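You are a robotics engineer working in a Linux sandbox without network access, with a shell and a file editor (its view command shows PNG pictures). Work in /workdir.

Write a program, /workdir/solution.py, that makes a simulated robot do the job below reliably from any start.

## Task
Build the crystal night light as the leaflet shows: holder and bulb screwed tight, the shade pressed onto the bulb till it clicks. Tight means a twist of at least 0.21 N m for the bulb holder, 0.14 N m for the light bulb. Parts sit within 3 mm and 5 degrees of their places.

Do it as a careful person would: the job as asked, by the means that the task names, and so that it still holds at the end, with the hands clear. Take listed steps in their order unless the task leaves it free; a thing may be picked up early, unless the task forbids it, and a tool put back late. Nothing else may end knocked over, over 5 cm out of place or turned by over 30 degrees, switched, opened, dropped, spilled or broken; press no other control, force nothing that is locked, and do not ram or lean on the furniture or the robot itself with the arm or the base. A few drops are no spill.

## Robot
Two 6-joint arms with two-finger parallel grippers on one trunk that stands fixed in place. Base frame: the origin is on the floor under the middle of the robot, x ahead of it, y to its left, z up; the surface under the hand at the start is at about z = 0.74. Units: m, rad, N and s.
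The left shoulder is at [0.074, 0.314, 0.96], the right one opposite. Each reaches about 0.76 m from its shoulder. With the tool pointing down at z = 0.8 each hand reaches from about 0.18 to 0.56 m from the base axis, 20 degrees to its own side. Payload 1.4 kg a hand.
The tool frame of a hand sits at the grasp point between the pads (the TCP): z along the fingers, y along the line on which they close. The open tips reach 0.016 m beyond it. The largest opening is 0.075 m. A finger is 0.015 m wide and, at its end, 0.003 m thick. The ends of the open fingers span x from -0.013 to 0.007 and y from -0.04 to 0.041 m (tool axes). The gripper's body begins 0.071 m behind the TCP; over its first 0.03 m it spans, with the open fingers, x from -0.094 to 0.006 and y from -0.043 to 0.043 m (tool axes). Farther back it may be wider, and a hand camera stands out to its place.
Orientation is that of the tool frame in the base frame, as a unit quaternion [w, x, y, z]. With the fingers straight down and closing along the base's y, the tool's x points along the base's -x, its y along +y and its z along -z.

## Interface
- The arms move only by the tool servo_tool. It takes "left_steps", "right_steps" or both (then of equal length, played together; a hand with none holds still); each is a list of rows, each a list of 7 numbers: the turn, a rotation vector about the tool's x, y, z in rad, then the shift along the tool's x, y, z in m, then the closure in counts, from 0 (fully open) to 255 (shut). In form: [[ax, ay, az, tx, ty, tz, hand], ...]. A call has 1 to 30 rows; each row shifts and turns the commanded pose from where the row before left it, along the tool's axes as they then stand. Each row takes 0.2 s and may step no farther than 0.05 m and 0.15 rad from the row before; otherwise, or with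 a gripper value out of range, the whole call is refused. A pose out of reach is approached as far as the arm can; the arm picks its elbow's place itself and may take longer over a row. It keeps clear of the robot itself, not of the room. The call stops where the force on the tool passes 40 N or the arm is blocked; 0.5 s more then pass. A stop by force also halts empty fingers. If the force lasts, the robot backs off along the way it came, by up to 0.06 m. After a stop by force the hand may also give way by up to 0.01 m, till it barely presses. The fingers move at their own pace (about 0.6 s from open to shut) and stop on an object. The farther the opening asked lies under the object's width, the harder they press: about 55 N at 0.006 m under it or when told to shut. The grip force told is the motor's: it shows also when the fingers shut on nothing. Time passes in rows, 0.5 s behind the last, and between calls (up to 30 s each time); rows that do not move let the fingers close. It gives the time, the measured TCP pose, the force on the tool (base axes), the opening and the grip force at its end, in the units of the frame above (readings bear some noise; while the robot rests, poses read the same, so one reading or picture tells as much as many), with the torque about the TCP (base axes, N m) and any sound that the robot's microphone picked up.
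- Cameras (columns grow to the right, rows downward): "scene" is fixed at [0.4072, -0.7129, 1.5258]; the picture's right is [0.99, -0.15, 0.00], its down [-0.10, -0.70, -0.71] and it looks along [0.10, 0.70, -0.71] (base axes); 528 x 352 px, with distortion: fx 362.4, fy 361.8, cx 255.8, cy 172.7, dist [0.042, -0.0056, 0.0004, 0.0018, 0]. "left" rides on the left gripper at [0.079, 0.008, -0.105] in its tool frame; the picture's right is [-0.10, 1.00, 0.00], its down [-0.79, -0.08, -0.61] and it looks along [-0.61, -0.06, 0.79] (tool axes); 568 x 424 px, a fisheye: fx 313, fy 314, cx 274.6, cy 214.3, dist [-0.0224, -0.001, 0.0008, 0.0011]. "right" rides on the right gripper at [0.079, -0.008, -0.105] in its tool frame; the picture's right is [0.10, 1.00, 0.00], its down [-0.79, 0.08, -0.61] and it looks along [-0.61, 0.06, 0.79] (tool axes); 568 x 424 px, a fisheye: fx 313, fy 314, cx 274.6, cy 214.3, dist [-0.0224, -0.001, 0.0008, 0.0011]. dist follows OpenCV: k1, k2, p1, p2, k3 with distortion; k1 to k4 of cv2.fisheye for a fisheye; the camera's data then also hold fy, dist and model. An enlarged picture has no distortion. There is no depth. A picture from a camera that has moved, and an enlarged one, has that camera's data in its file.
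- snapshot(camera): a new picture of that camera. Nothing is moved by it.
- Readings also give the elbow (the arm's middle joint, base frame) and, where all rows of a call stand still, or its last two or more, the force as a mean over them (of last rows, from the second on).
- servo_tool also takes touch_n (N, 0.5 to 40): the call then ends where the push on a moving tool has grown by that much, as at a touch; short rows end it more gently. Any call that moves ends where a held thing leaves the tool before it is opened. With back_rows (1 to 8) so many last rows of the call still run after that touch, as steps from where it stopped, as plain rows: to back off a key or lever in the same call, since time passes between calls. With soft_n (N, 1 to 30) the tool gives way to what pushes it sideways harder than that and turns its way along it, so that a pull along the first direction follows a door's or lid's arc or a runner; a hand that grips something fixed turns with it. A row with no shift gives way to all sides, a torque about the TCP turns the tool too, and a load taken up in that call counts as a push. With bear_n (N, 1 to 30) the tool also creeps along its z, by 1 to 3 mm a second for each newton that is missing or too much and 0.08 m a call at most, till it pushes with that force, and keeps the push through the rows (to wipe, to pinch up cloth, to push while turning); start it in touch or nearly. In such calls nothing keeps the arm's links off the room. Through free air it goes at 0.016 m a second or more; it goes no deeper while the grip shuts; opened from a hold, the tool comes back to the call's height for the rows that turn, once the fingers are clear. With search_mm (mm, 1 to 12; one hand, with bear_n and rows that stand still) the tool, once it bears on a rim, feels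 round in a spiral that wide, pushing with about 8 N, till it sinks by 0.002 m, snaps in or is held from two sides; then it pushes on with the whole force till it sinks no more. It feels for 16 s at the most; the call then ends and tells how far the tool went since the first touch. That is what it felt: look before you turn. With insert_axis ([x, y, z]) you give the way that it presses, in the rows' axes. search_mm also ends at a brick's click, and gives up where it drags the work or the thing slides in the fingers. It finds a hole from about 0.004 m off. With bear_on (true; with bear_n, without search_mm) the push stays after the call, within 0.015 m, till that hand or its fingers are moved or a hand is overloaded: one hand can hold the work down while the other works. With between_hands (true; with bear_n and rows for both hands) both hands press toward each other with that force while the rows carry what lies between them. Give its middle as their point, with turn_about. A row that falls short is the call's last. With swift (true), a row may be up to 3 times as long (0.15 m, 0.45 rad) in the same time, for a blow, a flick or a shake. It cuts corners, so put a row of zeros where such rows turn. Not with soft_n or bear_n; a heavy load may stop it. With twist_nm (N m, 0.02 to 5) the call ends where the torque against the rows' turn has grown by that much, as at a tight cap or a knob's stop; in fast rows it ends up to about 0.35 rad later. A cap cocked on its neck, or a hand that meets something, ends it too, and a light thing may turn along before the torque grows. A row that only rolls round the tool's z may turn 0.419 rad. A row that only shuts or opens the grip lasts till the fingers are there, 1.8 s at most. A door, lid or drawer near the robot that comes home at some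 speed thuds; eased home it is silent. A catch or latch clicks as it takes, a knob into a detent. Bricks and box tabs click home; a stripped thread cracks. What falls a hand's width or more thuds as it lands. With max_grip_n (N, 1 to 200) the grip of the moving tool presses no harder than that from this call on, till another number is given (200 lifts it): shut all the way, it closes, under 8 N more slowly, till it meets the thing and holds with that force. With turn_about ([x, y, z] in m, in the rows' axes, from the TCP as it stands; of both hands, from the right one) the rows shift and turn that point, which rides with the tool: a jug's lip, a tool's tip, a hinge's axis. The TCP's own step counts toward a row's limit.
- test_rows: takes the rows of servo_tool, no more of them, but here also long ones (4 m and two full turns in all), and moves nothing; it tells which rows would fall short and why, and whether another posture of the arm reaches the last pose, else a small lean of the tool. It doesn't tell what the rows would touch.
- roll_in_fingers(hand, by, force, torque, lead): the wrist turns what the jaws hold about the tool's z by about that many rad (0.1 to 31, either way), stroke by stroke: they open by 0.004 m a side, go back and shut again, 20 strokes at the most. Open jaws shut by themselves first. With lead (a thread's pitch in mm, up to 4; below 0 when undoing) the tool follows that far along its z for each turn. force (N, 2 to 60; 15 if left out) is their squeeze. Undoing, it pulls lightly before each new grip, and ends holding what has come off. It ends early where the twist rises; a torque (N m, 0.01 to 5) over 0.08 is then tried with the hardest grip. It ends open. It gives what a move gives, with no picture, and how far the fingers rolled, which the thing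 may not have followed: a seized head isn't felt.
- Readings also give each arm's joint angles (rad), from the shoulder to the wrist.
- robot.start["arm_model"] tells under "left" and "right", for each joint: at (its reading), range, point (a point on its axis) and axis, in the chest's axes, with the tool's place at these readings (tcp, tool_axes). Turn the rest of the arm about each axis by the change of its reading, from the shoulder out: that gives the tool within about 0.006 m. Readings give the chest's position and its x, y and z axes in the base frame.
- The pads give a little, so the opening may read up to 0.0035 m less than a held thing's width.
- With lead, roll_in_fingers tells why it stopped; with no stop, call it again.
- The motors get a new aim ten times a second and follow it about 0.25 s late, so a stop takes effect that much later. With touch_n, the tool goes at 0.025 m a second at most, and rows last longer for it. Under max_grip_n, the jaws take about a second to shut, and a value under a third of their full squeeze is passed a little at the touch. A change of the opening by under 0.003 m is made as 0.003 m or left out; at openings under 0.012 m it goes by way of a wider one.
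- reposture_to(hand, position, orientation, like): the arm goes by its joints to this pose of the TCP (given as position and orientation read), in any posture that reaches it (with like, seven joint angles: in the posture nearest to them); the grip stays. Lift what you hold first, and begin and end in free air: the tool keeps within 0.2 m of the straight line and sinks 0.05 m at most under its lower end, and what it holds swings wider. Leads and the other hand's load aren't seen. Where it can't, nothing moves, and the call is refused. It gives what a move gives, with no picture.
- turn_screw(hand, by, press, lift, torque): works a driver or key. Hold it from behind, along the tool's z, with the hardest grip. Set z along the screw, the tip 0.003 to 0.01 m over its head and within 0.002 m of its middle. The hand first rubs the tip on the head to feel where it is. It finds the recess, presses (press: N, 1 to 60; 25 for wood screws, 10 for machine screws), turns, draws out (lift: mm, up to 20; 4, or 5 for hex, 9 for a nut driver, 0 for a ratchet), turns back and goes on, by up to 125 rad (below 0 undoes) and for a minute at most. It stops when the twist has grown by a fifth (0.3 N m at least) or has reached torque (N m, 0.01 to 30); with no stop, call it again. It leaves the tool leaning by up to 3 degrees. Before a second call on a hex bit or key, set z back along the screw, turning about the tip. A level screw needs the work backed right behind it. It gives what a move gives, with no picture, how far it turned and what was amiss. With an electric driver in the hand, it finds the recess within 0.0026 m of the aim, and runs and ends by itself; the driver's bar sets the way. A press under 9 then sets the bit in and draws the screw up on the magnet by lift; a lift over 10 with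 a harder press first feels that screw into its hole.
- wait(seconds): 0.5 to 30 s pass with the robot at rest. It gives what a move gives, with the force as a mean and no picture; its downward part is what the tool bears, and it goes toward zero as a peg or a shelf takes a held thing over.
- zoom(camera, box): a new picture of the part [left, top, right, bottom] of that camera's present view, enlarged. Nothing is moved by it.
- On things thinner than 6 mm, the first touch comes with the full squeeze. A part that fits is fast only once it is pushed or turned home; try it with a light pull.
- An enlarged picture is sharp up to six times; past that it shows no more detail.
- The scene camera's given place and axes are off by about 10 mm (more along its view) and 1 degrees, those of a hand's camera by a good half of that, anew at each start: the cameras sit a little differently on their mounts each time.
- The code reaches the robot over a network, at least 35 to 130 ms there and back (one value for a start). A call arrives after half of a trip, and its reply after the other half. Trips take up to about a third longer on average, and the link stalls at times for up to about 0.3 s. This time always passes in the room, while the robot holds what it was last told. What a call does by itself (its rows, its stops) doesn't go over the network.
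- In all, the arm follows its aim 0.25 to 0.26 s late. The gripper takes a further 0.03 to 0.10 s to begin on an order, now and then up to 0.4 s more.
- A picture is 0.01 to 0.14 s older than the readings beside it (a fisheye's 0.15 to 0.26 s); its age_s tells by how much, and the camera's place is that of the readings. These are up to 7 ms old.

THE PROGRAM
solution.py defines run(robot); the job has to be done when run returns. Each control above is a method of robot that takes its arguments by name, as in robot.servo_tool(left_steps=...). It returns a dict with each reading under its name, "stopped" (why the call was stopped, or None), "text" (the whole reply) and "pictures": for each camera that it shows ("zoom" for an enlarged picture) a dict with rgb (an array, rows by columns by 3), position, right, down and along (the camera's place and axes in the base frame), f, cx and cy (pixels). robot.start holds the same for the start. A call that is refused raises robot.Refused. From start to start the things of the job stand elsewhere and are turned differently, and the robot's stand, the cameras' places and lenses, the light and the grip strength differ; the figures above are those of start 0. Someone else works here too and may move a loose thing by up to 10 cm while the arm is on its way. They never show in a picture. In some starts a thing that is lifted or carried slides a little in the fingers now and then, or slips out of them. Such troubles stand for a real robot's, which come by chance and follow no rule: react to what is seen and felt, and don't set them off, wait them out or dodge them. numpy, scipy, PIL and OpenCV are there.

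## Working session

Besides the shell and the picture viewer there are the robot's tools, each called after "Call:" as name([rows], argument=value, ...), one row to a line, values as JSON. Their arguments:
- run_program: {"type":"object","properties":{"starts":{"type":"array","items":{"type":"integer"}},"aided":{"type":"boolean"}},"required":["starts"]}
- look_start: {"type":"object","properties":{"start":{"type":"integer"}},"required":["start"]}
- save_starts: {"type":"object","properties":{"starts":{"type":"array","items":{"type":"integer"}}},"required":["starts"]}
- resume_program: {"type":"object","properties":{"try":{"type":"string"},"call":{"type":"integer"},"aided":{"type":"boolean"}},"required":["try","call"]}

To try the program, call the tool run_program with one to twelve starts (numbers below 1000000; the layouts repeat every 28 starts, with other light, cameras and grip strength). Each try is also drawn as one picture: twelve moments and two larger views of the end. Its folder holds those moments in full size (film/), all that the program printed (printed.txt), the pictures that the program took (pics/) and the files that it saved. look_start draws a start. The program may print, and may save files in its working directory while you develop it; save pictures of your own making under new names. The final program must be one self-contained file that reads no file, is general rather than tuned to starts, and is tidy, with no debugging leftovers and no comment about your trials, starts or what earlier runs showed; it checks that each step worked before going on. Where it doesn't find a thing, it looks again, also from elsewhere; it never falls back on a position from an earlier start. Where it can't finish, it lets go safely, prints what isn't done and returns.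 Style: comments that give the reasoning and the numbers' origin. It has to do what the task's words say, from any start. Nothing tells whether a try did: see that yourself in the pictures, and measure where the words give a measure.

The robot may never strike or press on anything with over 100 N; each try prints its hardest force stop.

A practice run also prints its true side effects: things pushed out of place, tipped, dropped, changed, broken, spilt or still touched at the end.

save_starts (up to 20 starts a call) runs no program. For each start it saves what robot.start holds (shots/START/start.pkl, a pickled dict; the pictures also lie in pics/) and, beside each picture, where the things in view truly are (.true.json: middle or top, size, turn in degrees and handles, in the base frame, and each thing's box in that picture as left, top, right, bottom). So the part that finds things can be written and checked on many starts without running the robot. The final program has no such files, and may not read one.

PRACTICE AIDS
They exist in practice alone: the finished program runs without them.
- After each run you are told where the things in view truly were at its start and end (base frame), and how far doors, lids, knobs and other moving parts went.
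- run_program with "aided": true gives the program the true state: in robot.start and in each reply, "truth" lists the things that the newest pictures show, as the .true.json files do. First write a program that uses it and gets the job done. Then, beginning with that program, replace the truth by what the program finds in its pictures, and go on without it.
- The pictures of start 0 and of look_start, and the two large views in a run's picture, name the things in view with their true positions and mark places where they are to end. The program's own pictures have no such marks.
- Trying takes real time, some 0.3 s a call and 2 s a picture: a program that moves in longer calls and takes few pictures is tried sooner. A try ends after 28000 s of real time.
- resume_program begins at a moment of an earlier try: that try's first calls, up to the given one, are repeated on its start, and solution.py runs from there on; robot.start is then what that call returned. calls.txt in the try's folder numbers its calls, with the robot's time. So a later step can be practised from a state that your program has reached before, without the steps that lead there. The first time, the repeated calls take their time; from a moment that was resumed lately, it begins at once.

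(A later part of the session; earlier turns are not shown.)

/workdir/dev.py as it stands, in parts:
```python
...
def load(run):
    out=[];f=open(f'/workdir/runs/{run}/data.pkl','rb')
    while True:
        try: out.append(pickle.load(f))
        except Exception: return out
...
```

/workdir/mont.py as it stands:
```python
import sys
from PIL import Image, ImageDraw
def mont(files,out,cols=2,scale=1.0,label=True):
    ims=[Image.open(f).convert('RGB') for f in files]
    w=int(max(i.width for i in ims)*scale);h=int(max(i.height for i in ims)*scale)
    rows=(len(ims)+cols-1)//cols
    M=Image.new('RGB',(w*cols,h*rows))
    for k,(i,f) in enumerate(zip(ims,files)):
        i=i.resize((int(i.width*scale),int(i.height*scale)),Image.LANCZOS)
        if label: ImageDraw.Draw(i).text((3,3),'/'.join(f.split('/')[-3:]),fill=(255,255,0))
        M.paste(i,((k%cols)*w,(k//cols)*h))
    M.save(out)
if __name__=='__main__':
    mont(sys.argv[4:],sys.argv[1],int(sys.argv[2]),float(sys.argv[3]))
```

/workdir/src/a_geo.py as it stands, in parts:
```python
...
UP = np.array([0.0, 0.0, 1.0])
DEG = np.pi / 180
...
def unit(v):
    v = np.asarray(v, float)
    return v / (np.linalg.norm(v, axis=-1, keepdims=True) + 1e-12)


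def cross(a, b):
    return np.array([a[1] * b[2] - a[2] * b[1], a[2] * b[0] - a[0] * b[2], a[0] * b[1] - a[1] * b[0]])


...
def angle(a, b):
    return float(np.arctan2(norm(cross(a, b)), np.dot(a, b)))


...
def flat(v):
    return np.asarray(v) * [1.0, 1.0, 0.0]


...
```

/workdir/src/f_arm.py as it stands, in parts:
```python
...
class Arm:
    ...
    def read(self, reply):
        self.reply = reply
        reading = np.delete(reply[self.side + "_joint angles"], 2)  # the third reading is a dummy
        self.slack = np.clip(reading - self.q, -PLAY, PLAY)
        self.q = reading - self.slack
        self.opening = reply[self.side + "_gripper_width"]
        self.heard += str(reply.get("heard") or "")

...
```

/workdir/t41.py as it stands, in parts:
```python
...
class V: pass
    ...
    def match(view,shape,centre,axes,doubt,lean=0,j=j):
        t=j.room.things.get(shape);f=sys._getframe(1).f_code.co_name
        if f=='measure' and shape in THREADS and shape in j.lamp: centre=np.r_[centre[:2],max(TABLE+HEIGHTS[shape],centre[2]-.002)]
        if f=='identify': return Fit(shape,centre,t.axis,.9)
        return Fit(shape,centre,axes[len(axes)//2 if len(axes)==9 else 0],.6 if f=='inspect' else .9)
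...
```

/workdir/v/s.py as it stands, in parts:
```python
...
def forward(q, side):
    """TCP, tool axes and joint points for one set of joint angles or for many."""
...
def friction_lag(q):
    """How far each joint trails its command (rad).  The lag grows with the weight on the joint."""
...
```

```bash
cd /workdir && for r in 112 113 116 117 118 119 121 122 126 129; do echo "== $r"; sed -n '/STEP 7/,/STEP 9/p' runs/041_start$r/log.txt | awk '/ gap /{printf "g%.1f ",$3} /stroke/{ if ($0 ~ /twist_nm/) {printf "T%s%d ", ($3=="True"?"":"!"), $6} else printf "f "} /TROUBLE/{printf "[TR] "} /STEP 8/{printf "\n"} / screw /{printf "(lean %s sweep %s) ",$3,$4}' | cut -c1-330; echo; done; grep -B6 -A3 "41\b.*N\|force on" runs/041_start126/log.txt | cut -c1-200 | head -30
```

```text
== 112
[TR] [TR] (lean 25 sweep 130) g4.8 f f f f f g2.2 f f f f g-0.1 T50 T50 T50 T50 T!40 T!0 T!12 
(lean 25 sweep 130) g9.0 f f f f f g4.3 f f f [TR] (lean 25 sweep 130) g1.0 f [TR] (lean 25 sweep 130) g1.2 [TR] (lean 25 sweep 130) g1.2 f g1.3 [TR] (lean 25 sweep 130) g1.0 [TR] (lean 25 sweep 130) g0.9 [TR] (lean 25 sweep 130) g1.0 [TR] 

== 113
[TR] [TR] [TR] (lean 25 sweep 130) g4.2 f f f f f g1.7 f f f g0.1 T50 T50 T50 T50 T50 T50 T49 T!37 T!8 T!1 
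[TR] [TR] (lean 25 sweep 130) g9.2 f f f f f g4.4 f f f [TR] (lean 25 sweep 130) g1.4 [TR] (lean 25 sweep 130) g1.5 f g1.2 [TR] (lean 25 sweep 130) g0.9 [TR] (lean 25 sweep 130) g1.3 f g1.4 f [TR] 

== 116
(lean 25 sweep 130) g3.5 f f f f f g1.7 f f f g0.9 f f g-0.4 T49 T49 T!7 T!3 
(lean 35 sweep 130) g8.8 f f f f f g4.2 f f f [TR] (lean 30 sweep 130) g0.7 [TR] (lean 30 sweep 130) g1.7 f f g1.1 f [TR] (lean 30 sweep 130) g1.1 f g1.5 f [TR] (lean 30 sweep 130) g0.8 f g1.2 f [TR] (lean 25 sweep 130) g1.0 f g1.0 f g1.0 T!0 T!0 

== 117
[TR] (lean 25 sweep 130) g4.7 f f f f f g1.3 f f g0.3 f g0.4 f g0.3 T50 T50 T50 T49 T!30 T!1 T!1 
(lean 25 sweep 130) g8.6 f f f f f g3.5 f f f g0.9 f [TR] (lean 25 sweep 130) g0.9 [TR] (lean 25 sweep 130) g0.7 [TR] (lean 25 sweep 130) g0.7 f [TR] (lean 25 sweep 130) g0.4 f g1.1 f g0.9 T!0 T!0 

== 118
(lean 25 sweep 130) g3.9 f f f f f g2.5 f f f f f g-0.2 T50 T49 T!15 T!2 
(lean 30 sweep 130) g9.0 f f f f f g4.3 f f f f g1.3 f [TR] (lean 25 sweep 130) g1.2 [TR] (lean 25 sweep 130) g0.3 T!1 T!0 

== 119
(lean 25 sweep 130) g4.6 f f f f f g1.4 f f f g0.7 f g-0.1 T50 T51 T50 T50 T!36 T!1 T!0 
(lean 25 sweep 130) g8.8 f f f f f g3.9 f f f [TR] (lean 25 sweep 130) g1.3 [TR] (lean 25 sweep 130) g0.6 [TR] (lean 25 sweep 130) g0.7 f g1.0 [TR] (lean 25 sweep 130) g0.6 [TR] (lean 25 sweep 130) g1.2 [TR] (lean 25 sweep 130) g0.6 f g0.8 f g0.9 T!1 T!0 

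== 121
[TR] (lean 25 sweep 130) g4.8 f f f f f g1.7 f f f g-0.1 T50 T50 T50 T50 T49 T50 T49 T!28 T!0 T!2 
(lean 25 sweep 130) g9.1 f f f f f g4.1 f f f f [TR] (lean 25 sweep 130) g1.6 f [TR] (lean 25 sweep 130) g1.3 f [TR] (lean 25 sweep 130) g1.3 [TR] (lean 25 sweep 130) g1.3 [TR] (lean 25 sweep 130) g1.2 [TR] (lean 25 sweep 130) g1.6 [TR] 

== 122
(lean 25 sweep 130) g4.4 f f f f f g1.3 f f g0.9 f f g-0.7 T50 T50 T50 T50 T48 T!4 T!2 
(lean 25 sweep 130) g8.8 f f f f f g4.2 f f f [TR] (lean 25 sweep 130) g0.4 T!1 T!0 

== 126
[TR] (lean 25 sweep 130) g4.2 f f f f f g2.0 f f f f g-0.6 T51 T50 T50 T50 T!44 T!4 T!2 
[TR] (lean 25 sweep 130) g8.6 f f f f f g5.1 f f f [TR] (lean 25 sweep 130) g1.9 [TR] (lean 25 sweep 130) g1.1 [TR] (lean 25 sweep 130) g0.5 f g2.1 f [TR] (lean 25 sweep 130) g0.6 f [TR] (lean 25 sweep 130) g1.2 [TR] 

== 129
(lean 25 sweep 130) g4.1 f f f f f g1.9 f f f f g0.4 f g-0.5 T50 T49 T!21 T!1 T!12 
(lean 25 sweep 130) g9.0 f f f f f g4.4 f f f [TR] (lean 25 sweep 130) g1.7 [TR] (lean 25 sweep 130) g1.2 f [TR] (lean 25 sweep 130) g1.0 [TR] (lean 25 sweep 130) g1.5 [TR] (lean 25 sweep 130) g1.3 [TR] (lean 25 sweep 130) g1.3 [TR] 

680 #154 t bulb 0.56/1.00 measure [ 0.8  2.1 -1.9] 13.31
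680 === grasp light bulb right  0.9433 (45, np.int64(0)) 16.8
680    TRUTH t bulb [ 363 -205  764] t73 y160;
682 #155 t bulb 0.55/1.00 measure [-1.3  1.1 -1. ] 4.187
684 #156 t bulb 0.55/1.00 measure [ 1.7  0.5 -0.4] 1.621
685 #157 t bulb 0.52/1.00 measure [-1.2  0.4 -0.5] 0.3393
  STOP stopped in row 3 (right hand): the force on the tool passed its limit at 41 N (the readings are from after the stop); the commanded pose is now the measured one
694 TROUBLE the right arm was stopped: stopped in row 3 (right hand): the force on the tool passed its limit at 41 N (the readings are from after the stop); the commanded pose is now the measured one
709 #159 t bulb 0.71/1.00 inspect [-4.4 -4.9 10.8] 71.82 50.08
709   margin 0.589 [0.71, 0.12] 71.82
709 === grasp light bulb right  0.7074 (80, np.int64(0)) 8.647
```

```bash
cd /workdir && for r in 112 113 116 117 118 119 120 121 122 126 128 129; do echo "== $r"; grep -B2 "TROUBLE" runs/041_start$r/log.txt | grep -v "STOP\|^--\|TRUTH\|stroke\| gap\|held thing left" | awk '{printf "%s | ", substr($0,1,95)} /TROUBLE/{printf "\n"}' | grep TROUBLE | sed 's/TROUBLE/\n      TROUBLE/' | sed -E 's/.*\| ([^|]*\| [^|]*\| [^|]*)$/\1/' | cut -c1-230 | head -16; done
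```

```text
== 112
462 ##### STEP 7 call 378 cpu 57 | 475 #130 holder 0.49/1.00 inspect [-2.   0.5  5.1] 87.89 4.949 | 475 
      TROUBLE the bulb holder is not where it was | 
494 gripped 0.0292 15 | 496 
      TROUBLE the bulb holder is not where it was | 
979 
      TROUBLE the night light foot is not where it was | 
== 113
421 #120 sleeve 0.22/0.90 measure [ 0.6  0.9 20.5] 9.218 | 421 
      TROUBLE the candle sleeve is not where it was | 
516   down [ 4.2 -3.4 17.2] | 518 
      TROUBLE the candle sleeve has not gone onto the rod | 
583   down [ 2.5 -1.7 11. ] | 585 
      TROUBLE the candle sleeve has not gone onto the rod | 
652   on [1.7 1.1 5.9] | 653 
      TROUBLE the bulb holder has not gone onto its thread | 
666   on [0.4 1.2 6.1] | 667 
      TROUBLE the bulb holder has not gone onto its thread | 
720   on [2.2 0.9 6.9] | 722 
      TROUBLE the bulb holder has not gone onto its thread | 
994   on [0.7 0.7 4.4] | 995 
      TROUBLE the light bulb has not gone onto its thread | 
1009   on [1.5 0.7 4.3] | 1010 
      TROUBLE the light bulb has not gone onto its thread | 
== 116
928 
      TROUBLE the night light foot is not where it was | 
992 
      TROUBLE the night light foot is not where it was | 
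1058 
      TROUBLE the night light foot is not where it was | 
== 117
133 way 0.8203 -40 0.002 | 135 
      TROUBLE the bronze collar is not where it was | 
145 #53 collar 0.81/0.93 measure [-1.3  0.   2.2] 0.3792 | 147 #54 collar 0.34/0.50 measure [9.4 2.7 1.7] 2.693 | 147 
      TROUBLE the bronze collar is not where it was | 
245   down [ 2.7 -9.9 12.6] | 247 
      TROUBLE the large crystal ball has not gone onto the rod | 
276 #84 l ball 0.34/0.87 on lamp [10.7  8.9 -6.5] | 277 #85 l ball 0.26/0.97 on lamp [-1.2  9.4 12.5] | 277 
      TROUBLE the large crystal ball is not where it was | 
681   on [0.9 3.1 4.5] | 683 
      TROUBLE the bulb holder has not gone onto its thread | 
1082 
      TROUBLE the night light foot is not where it was | 
1204 
      TROUBLE the night light foot is not where it was | 
== 118
151 #58 collar 0.27/0.63 measure [-11.9   1.    6.8] 6.018 | 151 
      TROUBLE the bronze collar is not where it was | 
883 
      TROUBLE the night light foot is not where it was | 
== 119
129 gripped 0.0333 12.4 | 131 
      TROUBLE the bronze collar is not where it was | 
== 120
348 #95 p dish 0.75/0.86 hold [ 0.1  0.  -0.2] 0.1758 [ 1.3 -0.  13.6] 19.67 0.4302 | 348 #96 rod 0.63/0.90 rod [  1.8   0.  -10.7] [ 1.6 -0.9] | 348 
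      TROUBLE the night light foot is not where it was | 
355 #99 p dish 0.75/0.86 hold [ 0.  0. -0.] 0.03404 [ 1.4 -0.  13.6] 19.68 0.3966 | 355 #100 rod 0.63/0.92 rod [  1.8   1.1 -10.2] [ 1.6 -0.9] | 355 
      TROUBLE the night light foot is not where it was | 
362 #103 p dish 0.76/0.86 hold [-0. -0.  0.] 0.04194 [ 1.3 -0.  13.7] 19.68 0.3549 | 362 #104 rod 0.61/0.91 rod [  1.3   2.  -10.2] [ 1.8 -1.1] | 362 
      TROUBLE the night light foot is not where it was | 
370 #107 p dish 0.76/0.86 hold [ 0. -0. -0.] 0.01167 [ 1.4 -0.  13.6] 19.69 0.353 | 370 #108 rod 0.62/0.92 rod [ 0.4  2.3 -8.5] [ 1.7 -0.8] | 370 
      TROUBLE the night light foot is not where it was | 
377 #111 p dish 0.76/0.86 hold [ 0. -0. -0.] 0.01248 [ 1.4 -0.  13.6] 19.71 0.3548 | 377 #112 rod 0.64/0.83 rod [ 0.9  2.5 -3.6] [0.1 0.7] | 377 
      TROUBLE the night light foot is not where it was | 
384 #115 p dish 0.75/0.86 hold [-0.   0.   0.1] 0.08274 [ 1.3 -0.  13.7] 19.67 0.282 | 384 #116 rod 0.62/0.95 rod [  0.9   2.6 -10.1] [ 1.9 -1.2] | 384 
      TROUBLE the night light foot is not where it was | 
392 #121 p dish 0.76/0.86 hold [-0.  0. -0.] 0.04864 [ 1.3  0.  13.6] 19.65 0.2477 | 392 #122 rod 0.63/0.62 rod [ 0.3 -0.6 -5.4] [0.1 0.6] | 392 
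      TROUBLE the night light foot is not where it was | 
== 121
264   down [  7.6 -11.2  13.2] | 266 
      TROUBLE the brass bead has not gone onto the rod | 
289   down [  6.4 -11.3  13.7] | 291 
      TROUBLE the brass bead has not gone onto the rod | 
565   on [1.8 0.7 4.8] | 566 
      TROUBLE the bulb holder has not gone onto its thread | 
992 
      TROUBLE the night light foot is not where it was | 
1044 
      TROUBLE the night light foot is not where it was | 
1091 
      TROUBLE the night light foot is not where it was | 
== 122
  HEARD thud | 125 
      TROUBLE the bronze collar is not where it was | 
== 126
421 set_on 60.38 70.85 0.8516 | 423 
      TROUBLE the bulb holder is not where it was | 
685 #157 t bulb 0.52/1.00 measure [-1.2  0.4 -0.5] 0.3393 | 694 
      TROUBLE the right arm was stopped: stopped in row 3 (right hand): the force on the tool pas | 
998 
      TROUBLE the night light foot is not where it was | 
1048 
      TROUBLE the night light foot is not where it was | 
== 128
101 #46 collar 0.16/1.00 inspect [ 1.9  1.  26. ] 18.43 21.84 | 101 
      TROUBLE the bronze collar is not where it was | 
427   down [ 4.1 -4.3 12.8] | 429 
      TROUBLE the candle sleeve has not gone onto the rod | 
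452   down [ 8.6 -6.4 19.2] | 453 
      TROUBLE the candle sleeve has not gone onto the rod | 
517   down [ 3.1 -5.1 16.2] | 519 
      TROUBLE the candle sleeve has not gone onto the rod | 
534   down [ 2.3 -1.2 13. ] | 536 
      TROUBLE the candle sleeve has not gone onto the rod | 
587   down [ 2.6 -2.5 12.5] | 589 
      TROUBLE the candle sleeve has not gone onto the rod | 
612   down [ 1.  -3.2 12.5] | 614 
      TROUBLE the candle sleeve has not gone onto the rod | 
670   down [ 0.6 -1.6 13.9] | 672 
      TROUBLE the candle sleeve has not gone onto the rod | 
== 129
982 
      TROUBLE the night light foot is not where it was | 
```

```bash
cd /workdir && sed -n '/STEP 6/,$p' runs/041_start128/log.txt | grep -v "margin" | cut -c1-165 | sed -n '1,75p'
```

```text
377 ##### STEP 6 call 306 cpu 55
383 #119 sleeve 0.73/1.00 inspect [1.2 3.1 3.7] 88.73 176.3
383 === grasp candle sleeve left  1.471 (75, np.int64(1)) 16.26
383    TRUTH sleeve [327 438 751] t90 y-176;
388 #120 sleeve 0.75/1.00 measure [ 0.8 -0.5  0.1] 0.8112
390 #121 sleeve 0.81/1.00 measure [ 2.5  1.1 -0.5] 1.783
391 #122 sleeve 0.81/1.00 measure [ 1.  -0.7 -0.7] 0.171
397 at grasp 0.9558 5 [-0.8 -0.6 -0.5]
399 gripped 0.021 14.1
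401 #123 sleeve 0.82/0.86 hold [0.5 0.4 0.2] 0.2879 [4.  0.4 8.8] 73.05 0.2877
401 way 0.6219 0 0.002
406 #124 sleeve 0.84/0.86 hold [-0.1 -0.   0.2] 0.03896 [3.9 0.4 9. ] 73.08 0.2584
406 #125 rod 0.74/1.00 rod [ 8.5 -8.6 -9.3] [ 2.1 -1.8]
410 #126 sleeve 0.72/0.86 hold [-0.1  0.   0. ] 0.6196 [3.7 0.4 9. ] 72.46 0.2557
410 #127 rod 0.80/1.00 rod [-1.1  1.4  3.5] [0.  0.9]
420   step 0.005 1.36 8 [ 0.9 -0.7  2. ]
425   step -0.004 6.727 4 [ 3.8 -3.8 10.8]
427   down [ 4.1 -4.3 12.8]
427    TRUTH t foot [374 -22 838] t0 y62; sleeve [385 -33 945] t178 y148;
429 TROUBLE the candle sleeve has not gone onto the rod
429 way 0.6116 0 0.002
430 #128 sleeve 0.83/0.86 hold [ 0.1 -0.   0.1] 1.054 [3.9 0.4 9.1] 71.4 0.2282
430 #129 rod 0.75/1.00 rod [  0.1  -0.4 -10. ] [ 2.4 -2.1]
434 #130 sleeve 0.67/0.86 hold [-0.3  0.   0.1] 0.6059 [3.6 0.4 9.3] 70.8 0.2272
434 #131 rod 0.79/1.00 rod [-0.9  0.6  3.1] [-0.  1.]
444   step 0.005 1.65 8 [ 0.5 -1.2  3.1]
450   step -0.004 5.242 4 [ 2.7 -2.8 10.5]
452   down [ 8.6 -6.4 19.2]
452    TRUTH t foot [374 -22 838] t0 y62; sleeve [387 -34 952] t171 y149;
453 TROUBLE the candle sleeve has not gone onto the rod
453 SET ASIDE candle sleeve
458 #132 sleeve 0.81/0.85 hold [-0.5 -0.2 -1.1] 11.36 [3.1 0.3 8.1] 82.15 0.2174
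470 #133 sleeve 0.82/1.00 new [323.  441.8 758.1] 88.18 6.995 0.9406 0.6
474 #135 sleeve 0.78/1.00 inspect [-0.6  0.2 -3.3] 91.39 179.2
474 === grasp candle sleeve left  0.9677 (80, np.int64(0)) 11.39
474    TRUTH sleeve [327 441 751] t90 y-96;
477 #136 sleeve 0.81/1.00 measure [-3.  -0.8  1.3] 1.564
479 #137 sleeve 0.82/1.00 measure [ 2.9  1.  -1.6] 0.5628
480 #138 sleeve 0.82/1.00 measure [-1.3 -0.2  0.1] 0.2309
490 at grasp 1.458 8 [1.8 0.5 0.7]
492 gripped 0.0215 13
493 #139 sleeve 0.81/0.87 hold [1.  0.3 0. ] 0.4466 [4.1 0.3 5.9] 77.37 0.4419
493 way 0.6973 0 0.002
499 #140 sleeve 0.82/0.87 hold [-0.1  0.   0.2] 0.1265 [4.  0.3 6.1] 77.39 0.317
499 #141 rod 0.74/1.00 rod [ 0.7 -0.5  2.7] [0.3 0.2]
504 #142 sleeve 0.81/0.86 hold [-0.1 -0.   0.1] 0.03662 [3.9 0.3 6.2] 77.38 0.2815
504 #143 rod 0.73/1.00 rod [-0.1  0.  -3.1] [0.6 0. ]
511   step 0.005 0.5565 5 [-0.3  0.4  0. ]
516   step -0.004 4.008 4 [ 1.6 -2.8  5.9]
517   down [ 3.1 -5.1 16.2]
517    TRUTH t foot [374 -22 838] t0 y62; sleeve [383 -34 954] t1 y-81;
519 TROUBLE the candle sleeve has not gone onto the rod
519 way 0.6975 0 0.002
520 #144 sleeve 0.81/0.86 hold [-0.   0.  -0.2] 0.6004 [3.9 0.3 6.1] 77.97 0.1551
520 #145 rod 0.75/1.00 rod [-1.   2.   2.3] [-0.3  1. ]
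526 #146 sleeve 0.82/0.86 hold [-0.1 -0.   0.1] 0.01329 [3.8 0.3 6.1] 77.95 0.1576
526 #147 rod 0.75/1.00 rod [-0.5 -0.3  1.6] [-1.   1.3]
530   step 0.005 0.9413 3 [ 0.4 -0.6  1.5]
533   step -0.004 0.7274 2 [ 0.1 -0.5  1.5]
534   down [ 2.3 -1.2 13. ]
534    TRUTH t foot [374 -22 838] t0 y62; sleeve [381 -29 955] t1 y-81;
536 TROUBLE the candle sleeve has not gone onto the rod
536 SET ASIDE candle sleeve
542 #148 sleeve 0.82/0.87 hold [ 0.2  0.  -0.3] 0.2826 [4.  0.3 5.8] 78.2 0.2978
556 #150 sleeve 0.80/1.00 inspect [1.8 0.2 0.2] 91.24 178.4
556 === grasp candle sleeve left  0.9464 (75, np.int64(1)) 13.78
556    TRUTH sleeve [384 438 751] t90 y-67;
559 #151 sleeve 0.81/1.00 measure [-4.8 -1.8  2.8] 1.348
560 #152 sleeve 0.83/1.00 measure [ 3.3  1.6 -1.8] 0.9012
562 #153 sleeve 0.83/1.00 measure [-1.8 -1.   0.4] 0.4151
563 at grasp 0.818 1 [-0.8  0.3  0.6]
565 gripped 0.021 13.6
566 #154 sleeve 0.84/0.84 hold [-0.2  0.5 -0.6] 0.4028 [1.3 0.5 9.3] 74.32 0.352
566 way 0.6442 0 0.002
572 #155 sleeve 0.82/0.84 hold [-0.3 -0.1  0.5] 0.1037 [1.  0.4 9.8] 74.39 0.2769
```

```bash
cd /workdir && python3 mont.py v/a.png 4 0.61 runs/041_start128/d{125,127,141,143,146,147}.jpg runs/041_start120/d{096,122}.jpg; grep " rod " runs/041_start128/log.txt | cut -c1-100 | head -14; grep "TRUTH t foot" runs/041_start128/log.txt | head -20 | tail -8 | cut -c1-100
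```

```text
78 #43 rod 0.96/1.00 shaft [ 10.4 -10.8  68.8]
82   rod gripped 0.0097
126 #56 rod 0.76/1.00 rod [1.3 2.4 2.6] [-0.2  0.9]
130 #58 rod 0.86/1.00 rod [-0.1 -0.8  1. ] [-0.1  0.9]
170 #68 rod 0.81/1.00 rod [ 2.2 -0.7  3. ] [-0.4  1.3]
178 #70 rod 0.83/1.00 rod [-0.3  0.6 -0.2] [-0.1  0.7]
231 #80 rod 0.82/1.00 rod [ 1.9 -0.7  2.9] [0.  0.6]
235 #82 rod 0.84/1.00 rod [ 0.  -0.1 -0.1] [0.  0.8]
280 #92 rod 0.83/1.00 rod [ 1.  -0.2  2.8] [-0.4  1.3]
282 #94 rod 0.83/1.00 rod [-0.2  0.4  0.3] [-0.2  1. ]
358 #113 rod 0.84/1.00 rod [ 0.2 -0.5  2.4] [-0.2  1. ]
362 #115 rod 0.88/1.00 rod [-0.3 -0.3  0.2] [-0.   0.6]
406 #125 rod 0.74/1.00 rod [ 8.5 -8.6 -9.3] [ 2.1 -1.8]
410 #127 rod 0.80/1.00 rod [-1.1  1.4  3.5] [0.  0.9]
372    TRUTH t foot [374 -22 838] t0 y62; p dish [375 -23 932] t1 y-13;
377    TRUTH t foot [374 -22 838] t0 y62; p dish [374 -22 874] t0 y-16;
427    TRUTH t foot [374 -22 838] t0 y62; sleeve [385 -33 945] t178 y148;
452    TRUTH t foot [374 -22 838] t0 y62; sleeve [387 -34 952] t171 y149;
517    TRUTH t foot [374 -22 838] t0 y62; sleeve [383 -34 954] t1 y-81;
534    TRUTH t foot [374 -22 838] t0 y62; sleeve [381 -29 955] t1 y-81;
587    TRUTH t foot [374 -22 838] t0 y62; sleeve [383 -32 955] t1 y-93;
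612    TRUTH t foot [374 -22 838] t0 y62; sleeve [380 -31 955] t1 y-92;
```

View /workdir/v/a.png

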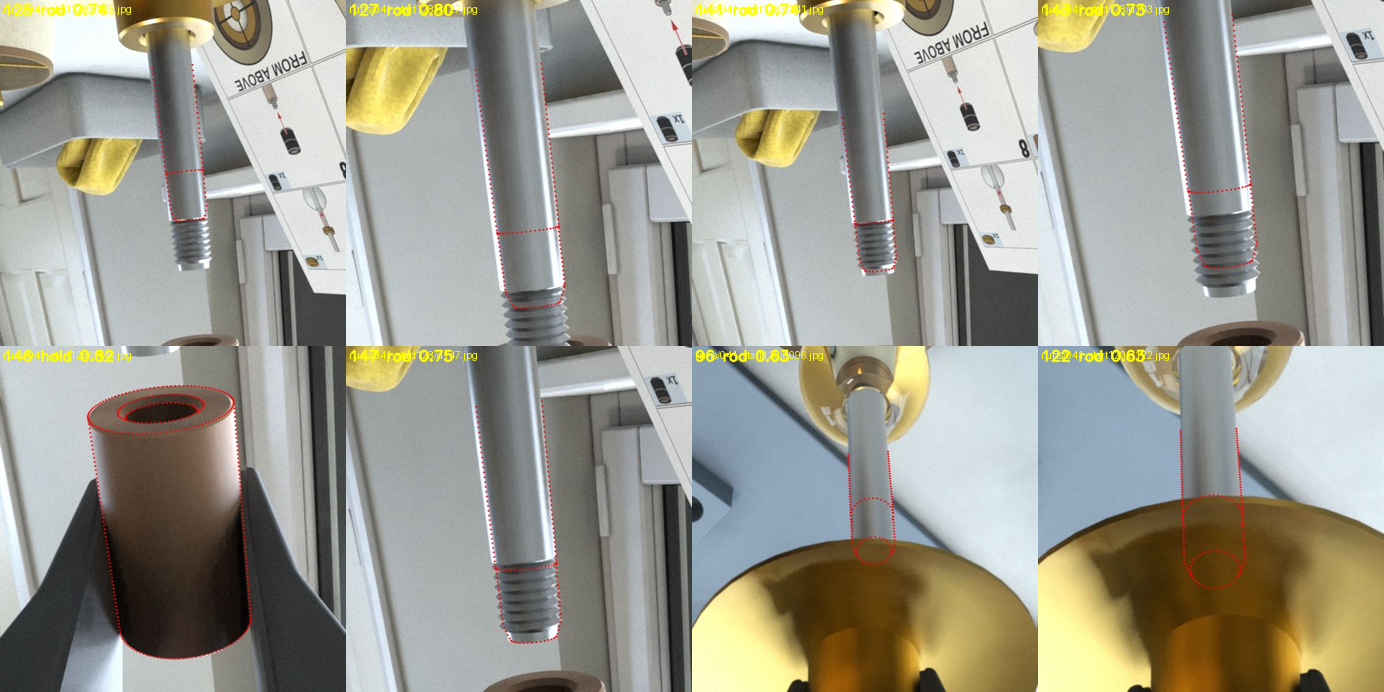

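```bash
cd /workdir && cat > t53.py <<'E'
from dev import *
import re
D=[]
for run in sorted(glob.glob('runs/039_start*')+glob.glob('runs/041_start*')):
    L=open(run+'/log.txt').read().split('\n');run=run[5:]
    if not os.path.exists('runs/'+run+'/data.pkl'): continue
    E={e[0]:e for e in load(run) if e[1]=='rod'};out=[]
    for i,l in enumerate(L):
        m=re.match(r'\d+ #(\d+) rod (\S+)/\S+ rod \[(.*?)\]',l)
        if m:
            e=E[int(m[1])];d=np.array(m[3].split(),float);c=e[4][0][1];s=unit(flat(c-e[3]['eye']))
            lean=angle(e[3]['tool'][1][:,2],-UP)/DEG
            nxt=next((x for x in L[i:] if ' down ' in x or 'TROUBLE' in x),'');after=next((x for x in L[L.index(nxt,i)+1:] if 'TROUBLE' in x or 'seat' in x),'') if nxt else ''
            ok='TROUBLE' not in nxt and 'seat' in after
            first=' way ' in L[i-2]
            D.append(dict(run=run,e=e,prior=c-d/1000,ok=ok,first=first,lean=lean,part=L[i-1].split('/')[0][-11:-5]))
            out.append(('| %s L%.0f%s '%(D[-1]['part'][-4:],lean,'' if ok else ' MISS') if first else '')+'%.0f,%.0f,z%.0f'%(d@s,d@cross(UP,s),c[2]*1000-936))
    print(run[-3:],*out[:20])
pickle.dump(D,open('v/rods.pkl','wb'))
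E
python3 t53.py
```

```text
t84 | llar L19 -4,4,z4 0,-2,z2 | ball L41 -3,3,z3 1,-1,z3 | bead L34 -4,3,z3 1,-1,z3 | ball L40 -3,1,z-10 -0,-1,z-10 | dish L39 -3,1,z3 0,-0,z3 | eeve L44 -0,1,z-10 -1,1,z-9
t85 | llar L39 2,2,z-1 -1,-1,z-1 | ball L38 6,1,z-1 -0,-0,z-1 | bead L39 5,1,z-0 -0,0,z-0 | ball L39 6,1,z-1 -0,-1,z-0 | dish L39 MISS 3,0,z1 -1,-0,z-0
t86 | llar L39 -2,1,z4 -0,0,z4 | ball L40 2,2,z5 -0,-0,z5 | bead L39 2,1,z4 -0,-1,z4 | ball L39 2,1,z4 -0,-0,z4 | dish L33 0,2,z4 -0,-2,z4 | eeve L41 0,0,z4 -0,-0,z4
t88 | llar L34 -1,2,z5 -0,-1,z5 | ball L47 1,4,z4 -0,-0,z5 | bead L18 2,2,z6 0,-0,z5 | ball L35 1,2,z5 0,-1,z5 | dish L39 1,2,z4 0,-1,z5 | eeve L75 -0,0,z4 -1,-1,z3
t89 | llar L40 3,6,z5 -0,0,z5 | ball L38 2,3,z4 -1,0,z5 | bead L20 1,4,z6 1,0,z6 | ball L41 2,1,z6 0,-0,z5 | dish L34 1,2,z5 -1,-1,z6 | eeve L43 -0,1,z5 1,0,z5
t93
112 | llar L39 1,2,z2 0,0,z2 | ball L40 -2,1,z2 0,0,z2 | bead L31 -2,3,z1 2,-2,z3 | ball L35 -3,1,z2 0,0,z2 | dish L40 0,3,z2 1,-2,z1 | eeve L38 -1,2,z2 0,-1,z2
113 | llar L43 3,-1,z-1 -0,-1,z-0 | ball L37 11,-1,z-0 -0,-1,z-0 | bead L30 11,2,z-1 -1,-2,z-1 | ball L38 9,2,z-1 -1,-1,z-1 | dish L39 6,2,z-1 -0,-1,z-1 | eeve L76 MISS 2,-1,z-9 1,-1,z-9 | eeve L76 MISS -1,1,z-10 1,-1,z-9 | eeve L76 -1,1,z-10 1,-1,z-6
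116 | llar L36 -6,-0,z6 0,0,z6 | ball L39 -8,-5,z6 1,-0,z6 | bead L25 -9,-1,z6 0,-0,z6 | ball L35 -7,1,z6 0,-0,z6 | dish L39 -6,1,z6 0,0,z6 | eeve L75 0,3,z-8 2,1,z-5
117 | llar L30 2,8,z6 1,-1,z5 | ball L39 MISS 1,5,z6 1,-0,z5 | ball L40 -0,-0,z6 1,-0,z5 | ball L38 -2,1,z7 -0,1,z7 | bead L41 4,3,z-5 -0,-1,z-5 | ball L40 4,2,z7 0,0,z6 | dish L35 2,2,z7 1,-1,z7 | eeve L40 -1,0,z7 1,-0,z7
118 | llar L34 -3,1,z6 0,0,z5 | ball L38 -0,-0,z5 0,-0,z5 | bead L44 -2,2,z5 0,-1,z5 | ball L40 -1,2,z5 1,-1,z5 | dish L40 -3,1,z5 0,-0,z5 | eeve L32 0,0,z5 0,0,z5
119 | llar L19 1,-5,z4 1,-0,z4 | ball L38 -8,-7,z3 1,-1,z3 | bead L40 -10,-5,z3 1,-0,z3 | ball L40 -9,-2,z4 0,0,z2 | dish L41 -9,1,z4 -0,-0,z3 | eeve L43 -3,2,z4 1,-0,z3
120 | llar L40 7,1,z7 1,-1,z6 | ball L39 1,4,z6 0,-1,z6 | bead L41 2,2,z7 0,-0,z6 | ball L40 -0,2,z7 1,-1,z6 | dish L19 MISS 1,1,z-11 | dish L19 MISS 0,2,z-10 | dish L19 MISS -1,2,z-10 | dish L19 MISS -1,2,z-8 | dish L19 MISS -1,2,z-4 | dish L19 MISS -1,2,z-10 | dish L20 MISS -2,2,z-7 1,-0,z-12
121 | llar L41 -3,5,z7 1,-1,z7 | ball L38 -3,3,z7 1,-0,z8 | bead L33 MISS -3,2,z7 1,-0,z7 | bead L36 MISS -1,-1,z8 1,1,z7 | bead L41 -0,0,z7 1,-1,z7 | ball L30 -3,2,z7 1,-0,z7 | dish L40 -3,2,z7 1,-0,z7 | eeve L70 1,2,z-5 -1,-0,z-6
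122 | llar L40 2,4,z3 0,-0,z4 | ball L33 -4,4,z4 0,-2,z4 | bead L40 -5,3,z3 1,-0,z4 | ball L38 -4,4,z4 0,-1,z4 | dish L38 -8,1,z4 1,1,z6 | eeve L40 -0,2,z4 0,-1,z4
126 | llar L38 -4,3,z3 1,-1,z3 | ball L43 -3,2,z3 0,-1,z3 | bead L25 -5,3,z3 1,-1,z4 | ball L40 -3,2,z3 1,-1,z3 | dish L40 -3,1,z3 0,-1,z3 | eeve L34 -2,1,z3 0,-1,z3
128 | llar L39 -1,3,z3 1,-1,z4 | ball L39 2,1,z3 -1,0,z3 | bead L46 2,1,z3 0,-0,z3 | ball L35 1,1,z3 -0,0,z3 | dish L40 1,-0,z2 0,-0,z3 | eeve L73 MISS 12,1,z-9 -2,0,z-6 | eeve L72 MISS 0,-0,z-10 -1,-0,z-7 | eeve L78 MISS 1,0,z3 -0,-0,z-0 | eeve L78 MISS -2,0,z2 -0,-1,z4 | eeve L75 MISS 1,-0,z3 1,1,z4
129 | llar L39 -4,4,z3 1,-2,z4 | ball L24 -6,2,z4 1,-2,z4 | bead L40 -4,4,z4 1,-2,z4 | ball L40 -4,3,z3 1,-2,z4 | dish L40 -5,4,z3 1,-2,z4 | eeve L41 -2,1,z3 1,-0,z3
```

```bash
cd /workdir && sed -n '/STEP 3/,/STEP 4/p' runs/041_start121/log.txt | grep -v "margin" | cut -c1-135 | sed -n '7,48p'; echo; sed -n '/STEP 2/,/STEP 3/p' runs/041_start117/log.txt | grep -v "margin" | cut -c1-135 | sed -n '7,42p'
```

```text
225 #73 s bead 0.96/1.00 measure [-0.2 -0.1 -0.4] 0.01734
235 at grasp 1.048 8 [ 0.7 -0.9  1. ]
237 gripped 0.0227 15
239 #74 s bead 0.92/0.87 hold [2.3 0.1 0.1] 0.6071 [ 3.   0.1 11.4] 34.62 0.2912
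239 way 0.2087 0 0.002
243 #75 s bead 0.92/0.87 hold [-0.1  0.   0. ] 0.1312 [ 2.9  0.1 11.4] 34.5 0.26
243 #76 rod 0.82/1.00 rod [-0.1  3.9  7.5] [0.1 1.8]
248 #77 s bead 0.92/0.87 hold [ 0.  0. -0.] 0.006998 [ 3.   0.1 11.4] 34.49 0.2544
248 #78 rod 0.87/1.00 rod [ 0.4 -1.  -0.4] [0.1 1.3]
257   step 0.005 0.38 7 [-0.1  0.3 -0.1]
262   step -0.004 7.773 4 [ 3.6 -5.1  3.6]
264   down [  7.6 -11.2  13.2]
264    TRUTH t foot [331 -99 838] t0 y-76; s bead [ 340 -111  940] t1 y-13;
266 TROUBLE the brass bead has not gone onto the rod
266 way 0.211 0 0.002
267 #79 s bead 0.93/0.87 hold [-0.  -0.  -0.1] 2.041 [ 2.9  0.1 11.2] 36.5 0.6228
267 #80 rod 0.81/1.00 rod [-1.6  0.2  8.1] [-0.1  2.1]
276 #81 s bead 0.92/0.87 hold [ 0.  0. -0.] 0.04495 [ 2.9  0.1 11.2] 36.54 0.5993
276 #82 rod 0.90/1.00 rod [ 1.4 -0.  -0.8] [0.4 1.2]
282   step 0.005 0.9099 4 [ 0.7  0.2 -0.2]
287   step -0.004 7.876 4 [ 2.6 -5.7  3.9]
289   down [  6.4 -11.3  13.7]
289    TRUTH t foot [331 -99 838] t0 y-76; s bead [ 338 -111  941] t2 y-13;
291 TROUBLE the brass bead has not gone onto the rod
291 SET ASIDE brass bead
297 #83 s bead 0.92/0.87 hold [ 1.5 -0.   1.7] 0.3511 [ 4.4  0.1 12.9] 36.81 0.3705
311 #85 s bead 0.92/1.00 inspect [ 1.2  2.2 -0. ] 0.6581 1.542
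311 === grasp brass bead left  0.8762 (40, np.int64(3)) 40
311    TRUTH s bead [404 440 746] t0 y67;
314 #86 s bead 0.94/1.00 measure [ 1.7  0.7 -0.3] 0.4032
316 #87 s bead 0.95/1.00 measure [-0.4  0.6  0.1] 0.1078
318 #88 s bead 0.95/1.00 measure [ 0.2 -0.3 -0.3] 0.1563
322 at grasp 0.6208 3 [0.4 0.  0.5]
324 gripped 0.0227 13.6
325 #89 s bead 0.92/0.87 hold [ 0.6  0.2 -0.6] 0.437 [ 2.7  0.2 11.8] 40.45 -0.4005
325 way 0.1071 0 0.002
331 #90 s bead 0.90/0.87 hold [-0.1 -0.   0.3] 0.07549 [ 2.6  0.2 12. ] 40.49 -0.3379
331 #91 rod 0.86/1.00 rod [0.2 0.3 6.9] [0.1 1.9]
336 #92 s bead 0.91/0.87 hold [-0.   0.   0.1] 0.0638 [ 2.5  0.2 12.1] 40.48 -0.4005
336 #93 rod 0.88/1.00 rod [ 0.  -1.1  0.4] [0.5 1.2]
339   step 0.005 0.7247 2 [ 0.6  0.1 -1.1]
341   step -0.004 0.697 2 [-0.2 -0.1 -1. ]

219 #73 l ball 0.86/1.00 measure [-0.5  0.1 -0.4] 0.5421
220 at grasp 0.6032 1 [0.3 0.  0.5]
222 gripped 0.0448 14.1
224 #74 l ball 0.81/0.95 hold [2.3 0.  0.4] 3.804 [0.6 0.  3.9] 40.07 -3.786
224 way 0.3693 -30 0.002
229 #75 l ball 0.77/0.95 hold [-0.1  0.   0. ] 1.918 [0.5 0.1 3.9] 40.51 -1.916
229 #76 rod 0.89/1.00 rod [ 5.  -0.   5.6] [-0.2  1.4]
232 #77 l ball 0.76/0.95 hold [ 0.  -0.  -0.1] 1.952 [0.5 0.1 3.8] 40.52 -1.949
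232 #78 rod 0.88/1.00 rod [-0.1 -0.9 -0.1] [0.1 0.7]
239   step 0.005 0.7031 5 [-0.5 -0.3 -1. ]
244   step -0.004 4.674 4 [ 0.7 -3.7  3.6]
245   down [ 2.7 -9.9 12.6]
245    TRUTH t foot [329  21 838] t0 y33; l ball [332  10 956] t15 y-154;
247 TROUBLE the large crystal ball has not gone onto the rod
247 way 0.3693 -30 0.002
248 #79 l ball 0.64/0.97 hold [-1.7 -0.3  0.6] 13.73 [-1.1 -0.2  4.4] 26.69 -0.07684
248 #80 rod 0.88/1.00 rod [-0.1  0.1  6.1] [-0.1  1.5]
254 #81 l ball 0.69/0.94 hold [ 0.6  0.2 -0.7] 1.062 [-0.6  0.   3.8] 27.73 -0.2659
254 #82 rod 0.83/1.00 rod [ 0.1 -0.8 -0.8] [-0.1  1.2]
257   step 0.005 0.9361 2 [-0.7  0.1 -1.7]
262   step -0.004 2.967 4 [ 1.4 -1.9  4. ]
263   down [  8.8 -12.  -12.5]
263    TRUTH t foot [325  25 841] t3 y33; l ball [339   8 930] t45 y-163;
263 #83 l ball 0.66/0.92 hold [-0.8  0.1 -0.6] 0.9677 [-1.4  0.1  3.2] 26.29 -0.9592
270   pivot 31 [ 6.3 -1.6  2.2] 0.0436
273   seat [ 7.3 -9.4 17.7] 0.0439
  STOP ["left hand out of reach, approached as far as the arm can:row 1 (row 1: the arm can't take that pose from this posture; short b
276    TRUTH t foot [317  30 838] t0 y33; l ball [474 -16 763] t56 y-7;
276 #84 l ball 0.34/0.87 on lamp [10.7  8.9 -6.5]
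277 #85 l ball 0.26/0.97 on lamp [-1.2  9.4 12.5]
277 TROUBLE the large crystal ball is not where it was
277 #86 l ball 0.27/0.97 on lamp [ 0.7  9.2 13.5]
279 #87 l ball 0.12/0.83 on lamp [  7.5 -15.3   8. ]
279 === drag left [335.3  18.8 739.3] [300.  -30.  739.3] 0.1 64 4.649 2.19
282 #88 t foot 0.73/0.74 measure [-14.2   8.9   5.2] 1.033
286 #89 rod 0.99/1.00 shaft [  2.3 -21.7 119.6]
```

```bash
cd /workdir && cat > t54.py <<'E'
from dev import *
run,t0,t1=sys.argv[1],float(sys.argv[2]),float(sys.argv[3])
M=[m for m in pickle.load(open('runs/%s/moves.pkl'%run,'rb')) if t0<=m['t']<=t1]
ref=forward(M[0]['q'],M[0]['side'])[0]
np.set_printoptions(precision=1)
for m in M:
    s=m['side'];print('%.0f'%m['t'],m['n'],(forward(m['q'],s)[0]-ref)*1e3,'dc',np.round((m['c']-m['c0'])*1e3).astype(int),'dq',np.round((m['q']-m['q0'])*1e3).astype(int),'lead',np.round((m['c']-m['q'])*1e3).astype(int),np.array(m['F']))
print('lag',friction_lag(M[-1]['q'])*1e3,M[0]['q'])
E
python3 t54.py 041_start121 248 265; python3 t54.py 041_start121 278 290;  python3 t54.py 041_start117 234 246
```

```text
249 2 [0. 0. 0.] dc [  0  67   0 -25   0  20] dq [  3  16   2 -23   1  18] lead [ 6 17 30 -2 14 16] [ 0.8 -0.2  0.6]
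251 2 [ 0.   0.7 -1.7] dc [  0   0   0  35   0 -43] dq [ 0  3  0  3  0 -9] lead [  6  14  30  30  14 -17] [-0.8  0.8 -0.6]
252 2 [-1.3  3.6 -3.1] dc [  0 -35   0  12   0  -8] dq [  0   0   0  14   0 -12] lead [  6 -21  30  29  14 -14] [ 0.5 -0.8 -0.7]
253 2 [-0.1  1.8 -2.1] dc [  0  -5   0 -49   0  28] dq [  0   0   0 -10   0   1] lead [  6 -26  30 -11  14  13] [ 1.7 -1.2 -0.5]
254 2 [-0.1  1.8 -2.1] dc [ 0 -8  8  0  0  4] dq [0 0 0 0 0 0] lead [  6 -34  38 -11  14  16] [ 1.8 -1.2  0.4]
256 2 [-0.6  2.3 -2.1] dc [ 0 -8  8  0  0  4] dq [ 0 -7 11 -9  0  2] lead [  6 -36  34  -2  14  18] [ 1.7 -2.9  0.8]
257 2 [-1.4  3.5 -1.2] dc [ 0 -6  5  0  0  0] dq [ 0 -7  7 -1  0  0] lead [  6 -35  33  -1  14  18] [ 1.8 -2.6  0.8]
258 2 [ 0.9 -0.  -5.8] dc [  0  72   0 -20   0   0] dq [  0  14   1 -20   0   2] lead [ 6 23 32 -1 14 16] [-0.4  1.1  2.6]
259 2 [ 1.3 -0.  -5.7] dc [ 0  0 15  0  0  0] dq [ 0  0  0 -1  2  0] lead [ 6 23 47  0 12 16] [-0.6  0.7  4. ]
261 2 [ 2.1 -1.6 -6.4] dc [ 0  0 16  0  0  6] dq [  0   0   7 -16   2  12] lead [ 6 23 55 16 10 10] [-0.2 -0.1  8.4]
262 2 [ 2.1 -1.6 -6.4] dc [ 0  0  0 29  0  0] dq [0 0 0 0 0 0] lead [ 6 23 55 45 10 10] [0.7 0.  5.5]
264 5 [ 6.3 -8.  -7.7] dc [  0   3   5 -93 -29 -37] dq [  0   4  14 -51  -4 -12] lead [  6  22  47   3 -15 -15] [ 0.1 -0.9  1.9]
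lag [ 8.  21.6 16.  24.  13.  12. ] [1.  0.4 1.5 0.6 1.6 0. ]
278 2 [0. 0. 0.] dc [  0  68 -11   0   0 -26] dq [  2  26 -16   9   0 -30] lead [ 15  15  -2  27  11 -13] [-1.5  3.  -1.2]
279 2 [-0.1 -0.6  0.7] dc [ 0  7  0  0 12 45] dq [ 0  0 -2  0  0 10] lead [15 22  0 27 23 22] [-0.2  2.2 -1.1]
281 2 [ 1.2  0.5 -2.6] dc [ 0  6  0  5 11 12] dq [ 0  7  0  1 15 18] lead [15 20  0 31 19 16] [-0.9  1.9 -1.3]
282 2 [ 1.2  0.9 -2.3] dc [  0 -39   0   3   0   0] dq [ 0  0 -2  4  2  2] lead [ 15 -19   2  30  17  14] [-0.4  0.9 -1.2]
283 3 [ 4.5 -5.8 -2.3] dc [  2   0  47 -87   0 -28] dq [  3   0  16 -52   3   0] lead [ 14 -19  33  -5  14 -14] [ 1.4 -1.7  0.4]
285 3 [ 3.5 -4.1 -6.9] dc [ 0 -7 33  0  0 -5] dq [  0  -8  30 -25   0  -2] lead [ 14 -18  36  20  14 -16] [ 0.4 -1.7  1.5]
286 2 [ 3.4 -3.9 -7.3] dc [ 0  0  0 29  0  0] dq [ 0  0  1  0  0 -2] lead [ 14 -18  35  48  14 -14] [ 2.5 -2.2  1.2]
287 2 [ 2.6 -4.4 -7.3] dc [ 0  0  0 27  0  0] dq [2 0 0 0 0 0] lead [ 12 -18  35  76  14 -14] [ 1.5 -0.8  2.6]
289 5 [  6.8 -10.   -8.2] dc [ -31    0   30 -130  -53   -6] dq [-11   0  21 -57 -30  -5] lead [ -9 -18  44   3  -9 -15] [ 0.9 -1.1  0.3]
lag [ 8.  21.2 16.  24.7 13.  12. ] [ 1.   0.4  1.5  0.6  1.6 -0. ]
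235 2 [0. 0. 0.] dc [ 0  0  0 51  0  0] dq [-2  0  0 17 -2  2] lead [-15  16 -27   6 -20   8] [-1.4  0.6 -2.7]
236 2 [ 1.   0.2 -0. ] dc [  0   0   0 -36   0   0] dq [-2  2 -2  0  0  0] lead [-13  14 -25 -30 -20   8] [-1.6  1.3 -2.1]
237 2 [ 1.8 -1.4  0.5] dc [ 24   0   0  -9   0 -32] dq [  3   2  -2  -5   0 -10] lead [  9  12 -23 -35 -20 -14] [-1.5  2.1 -1.5]
239 2 [ 1.  -2.6  0.5] dc [  4   0   0   0   0 -15] dq [  5   0   0   0   0 -14] lead [  8  12 -23 -35 -20 -15] [-0.9  2.  -2.1]
240 3 [ 3.5 -6.9 -3. ] dc [  0   0  70 -41   0  -9] dq [  2   0  28 -56  -8 -10] lead [  6  12  19 -19 -12 -14] [-0.3  0.7  2.1]
241 2 [ 3.  -6.7 -2.6] dc [-20 -30  19   0   0  40] dq [ -1 -10  14 -17   0  13] lead [-14  -9  24  -2 -12  14] [ 1.7 -1.3  1.5]
242 2 [ 2.  -5.1 -3. ] dc [-8 -9 19  0  0  8] dq [ -5  -9  14 -10  -6  11] lead [-17  -9  29   8  -6  11] [ 0.8 -1.9  3.3]
244 2 [ 1.8 -4.5 -3.4] dc [-7 28  0 26  0  0] dq [ -5   0   3  -2 -10   1] lead [-19  19  26  35   4  10] [ 1.  -1.3  3.8]
245 3 [  3.5 -11.5  -5. ] dc [ 34  18  28 -82  36 -25] dq [ 11   0  25 -63   0   4] lead [  4  37  29  17  40 -19] [-0.6 -0.5  5.7]
lag [ 8.  15.3 16.  24.  13.  12. ] [ 0.7  0.   1.9  0.6  1.1 -0.5]
```

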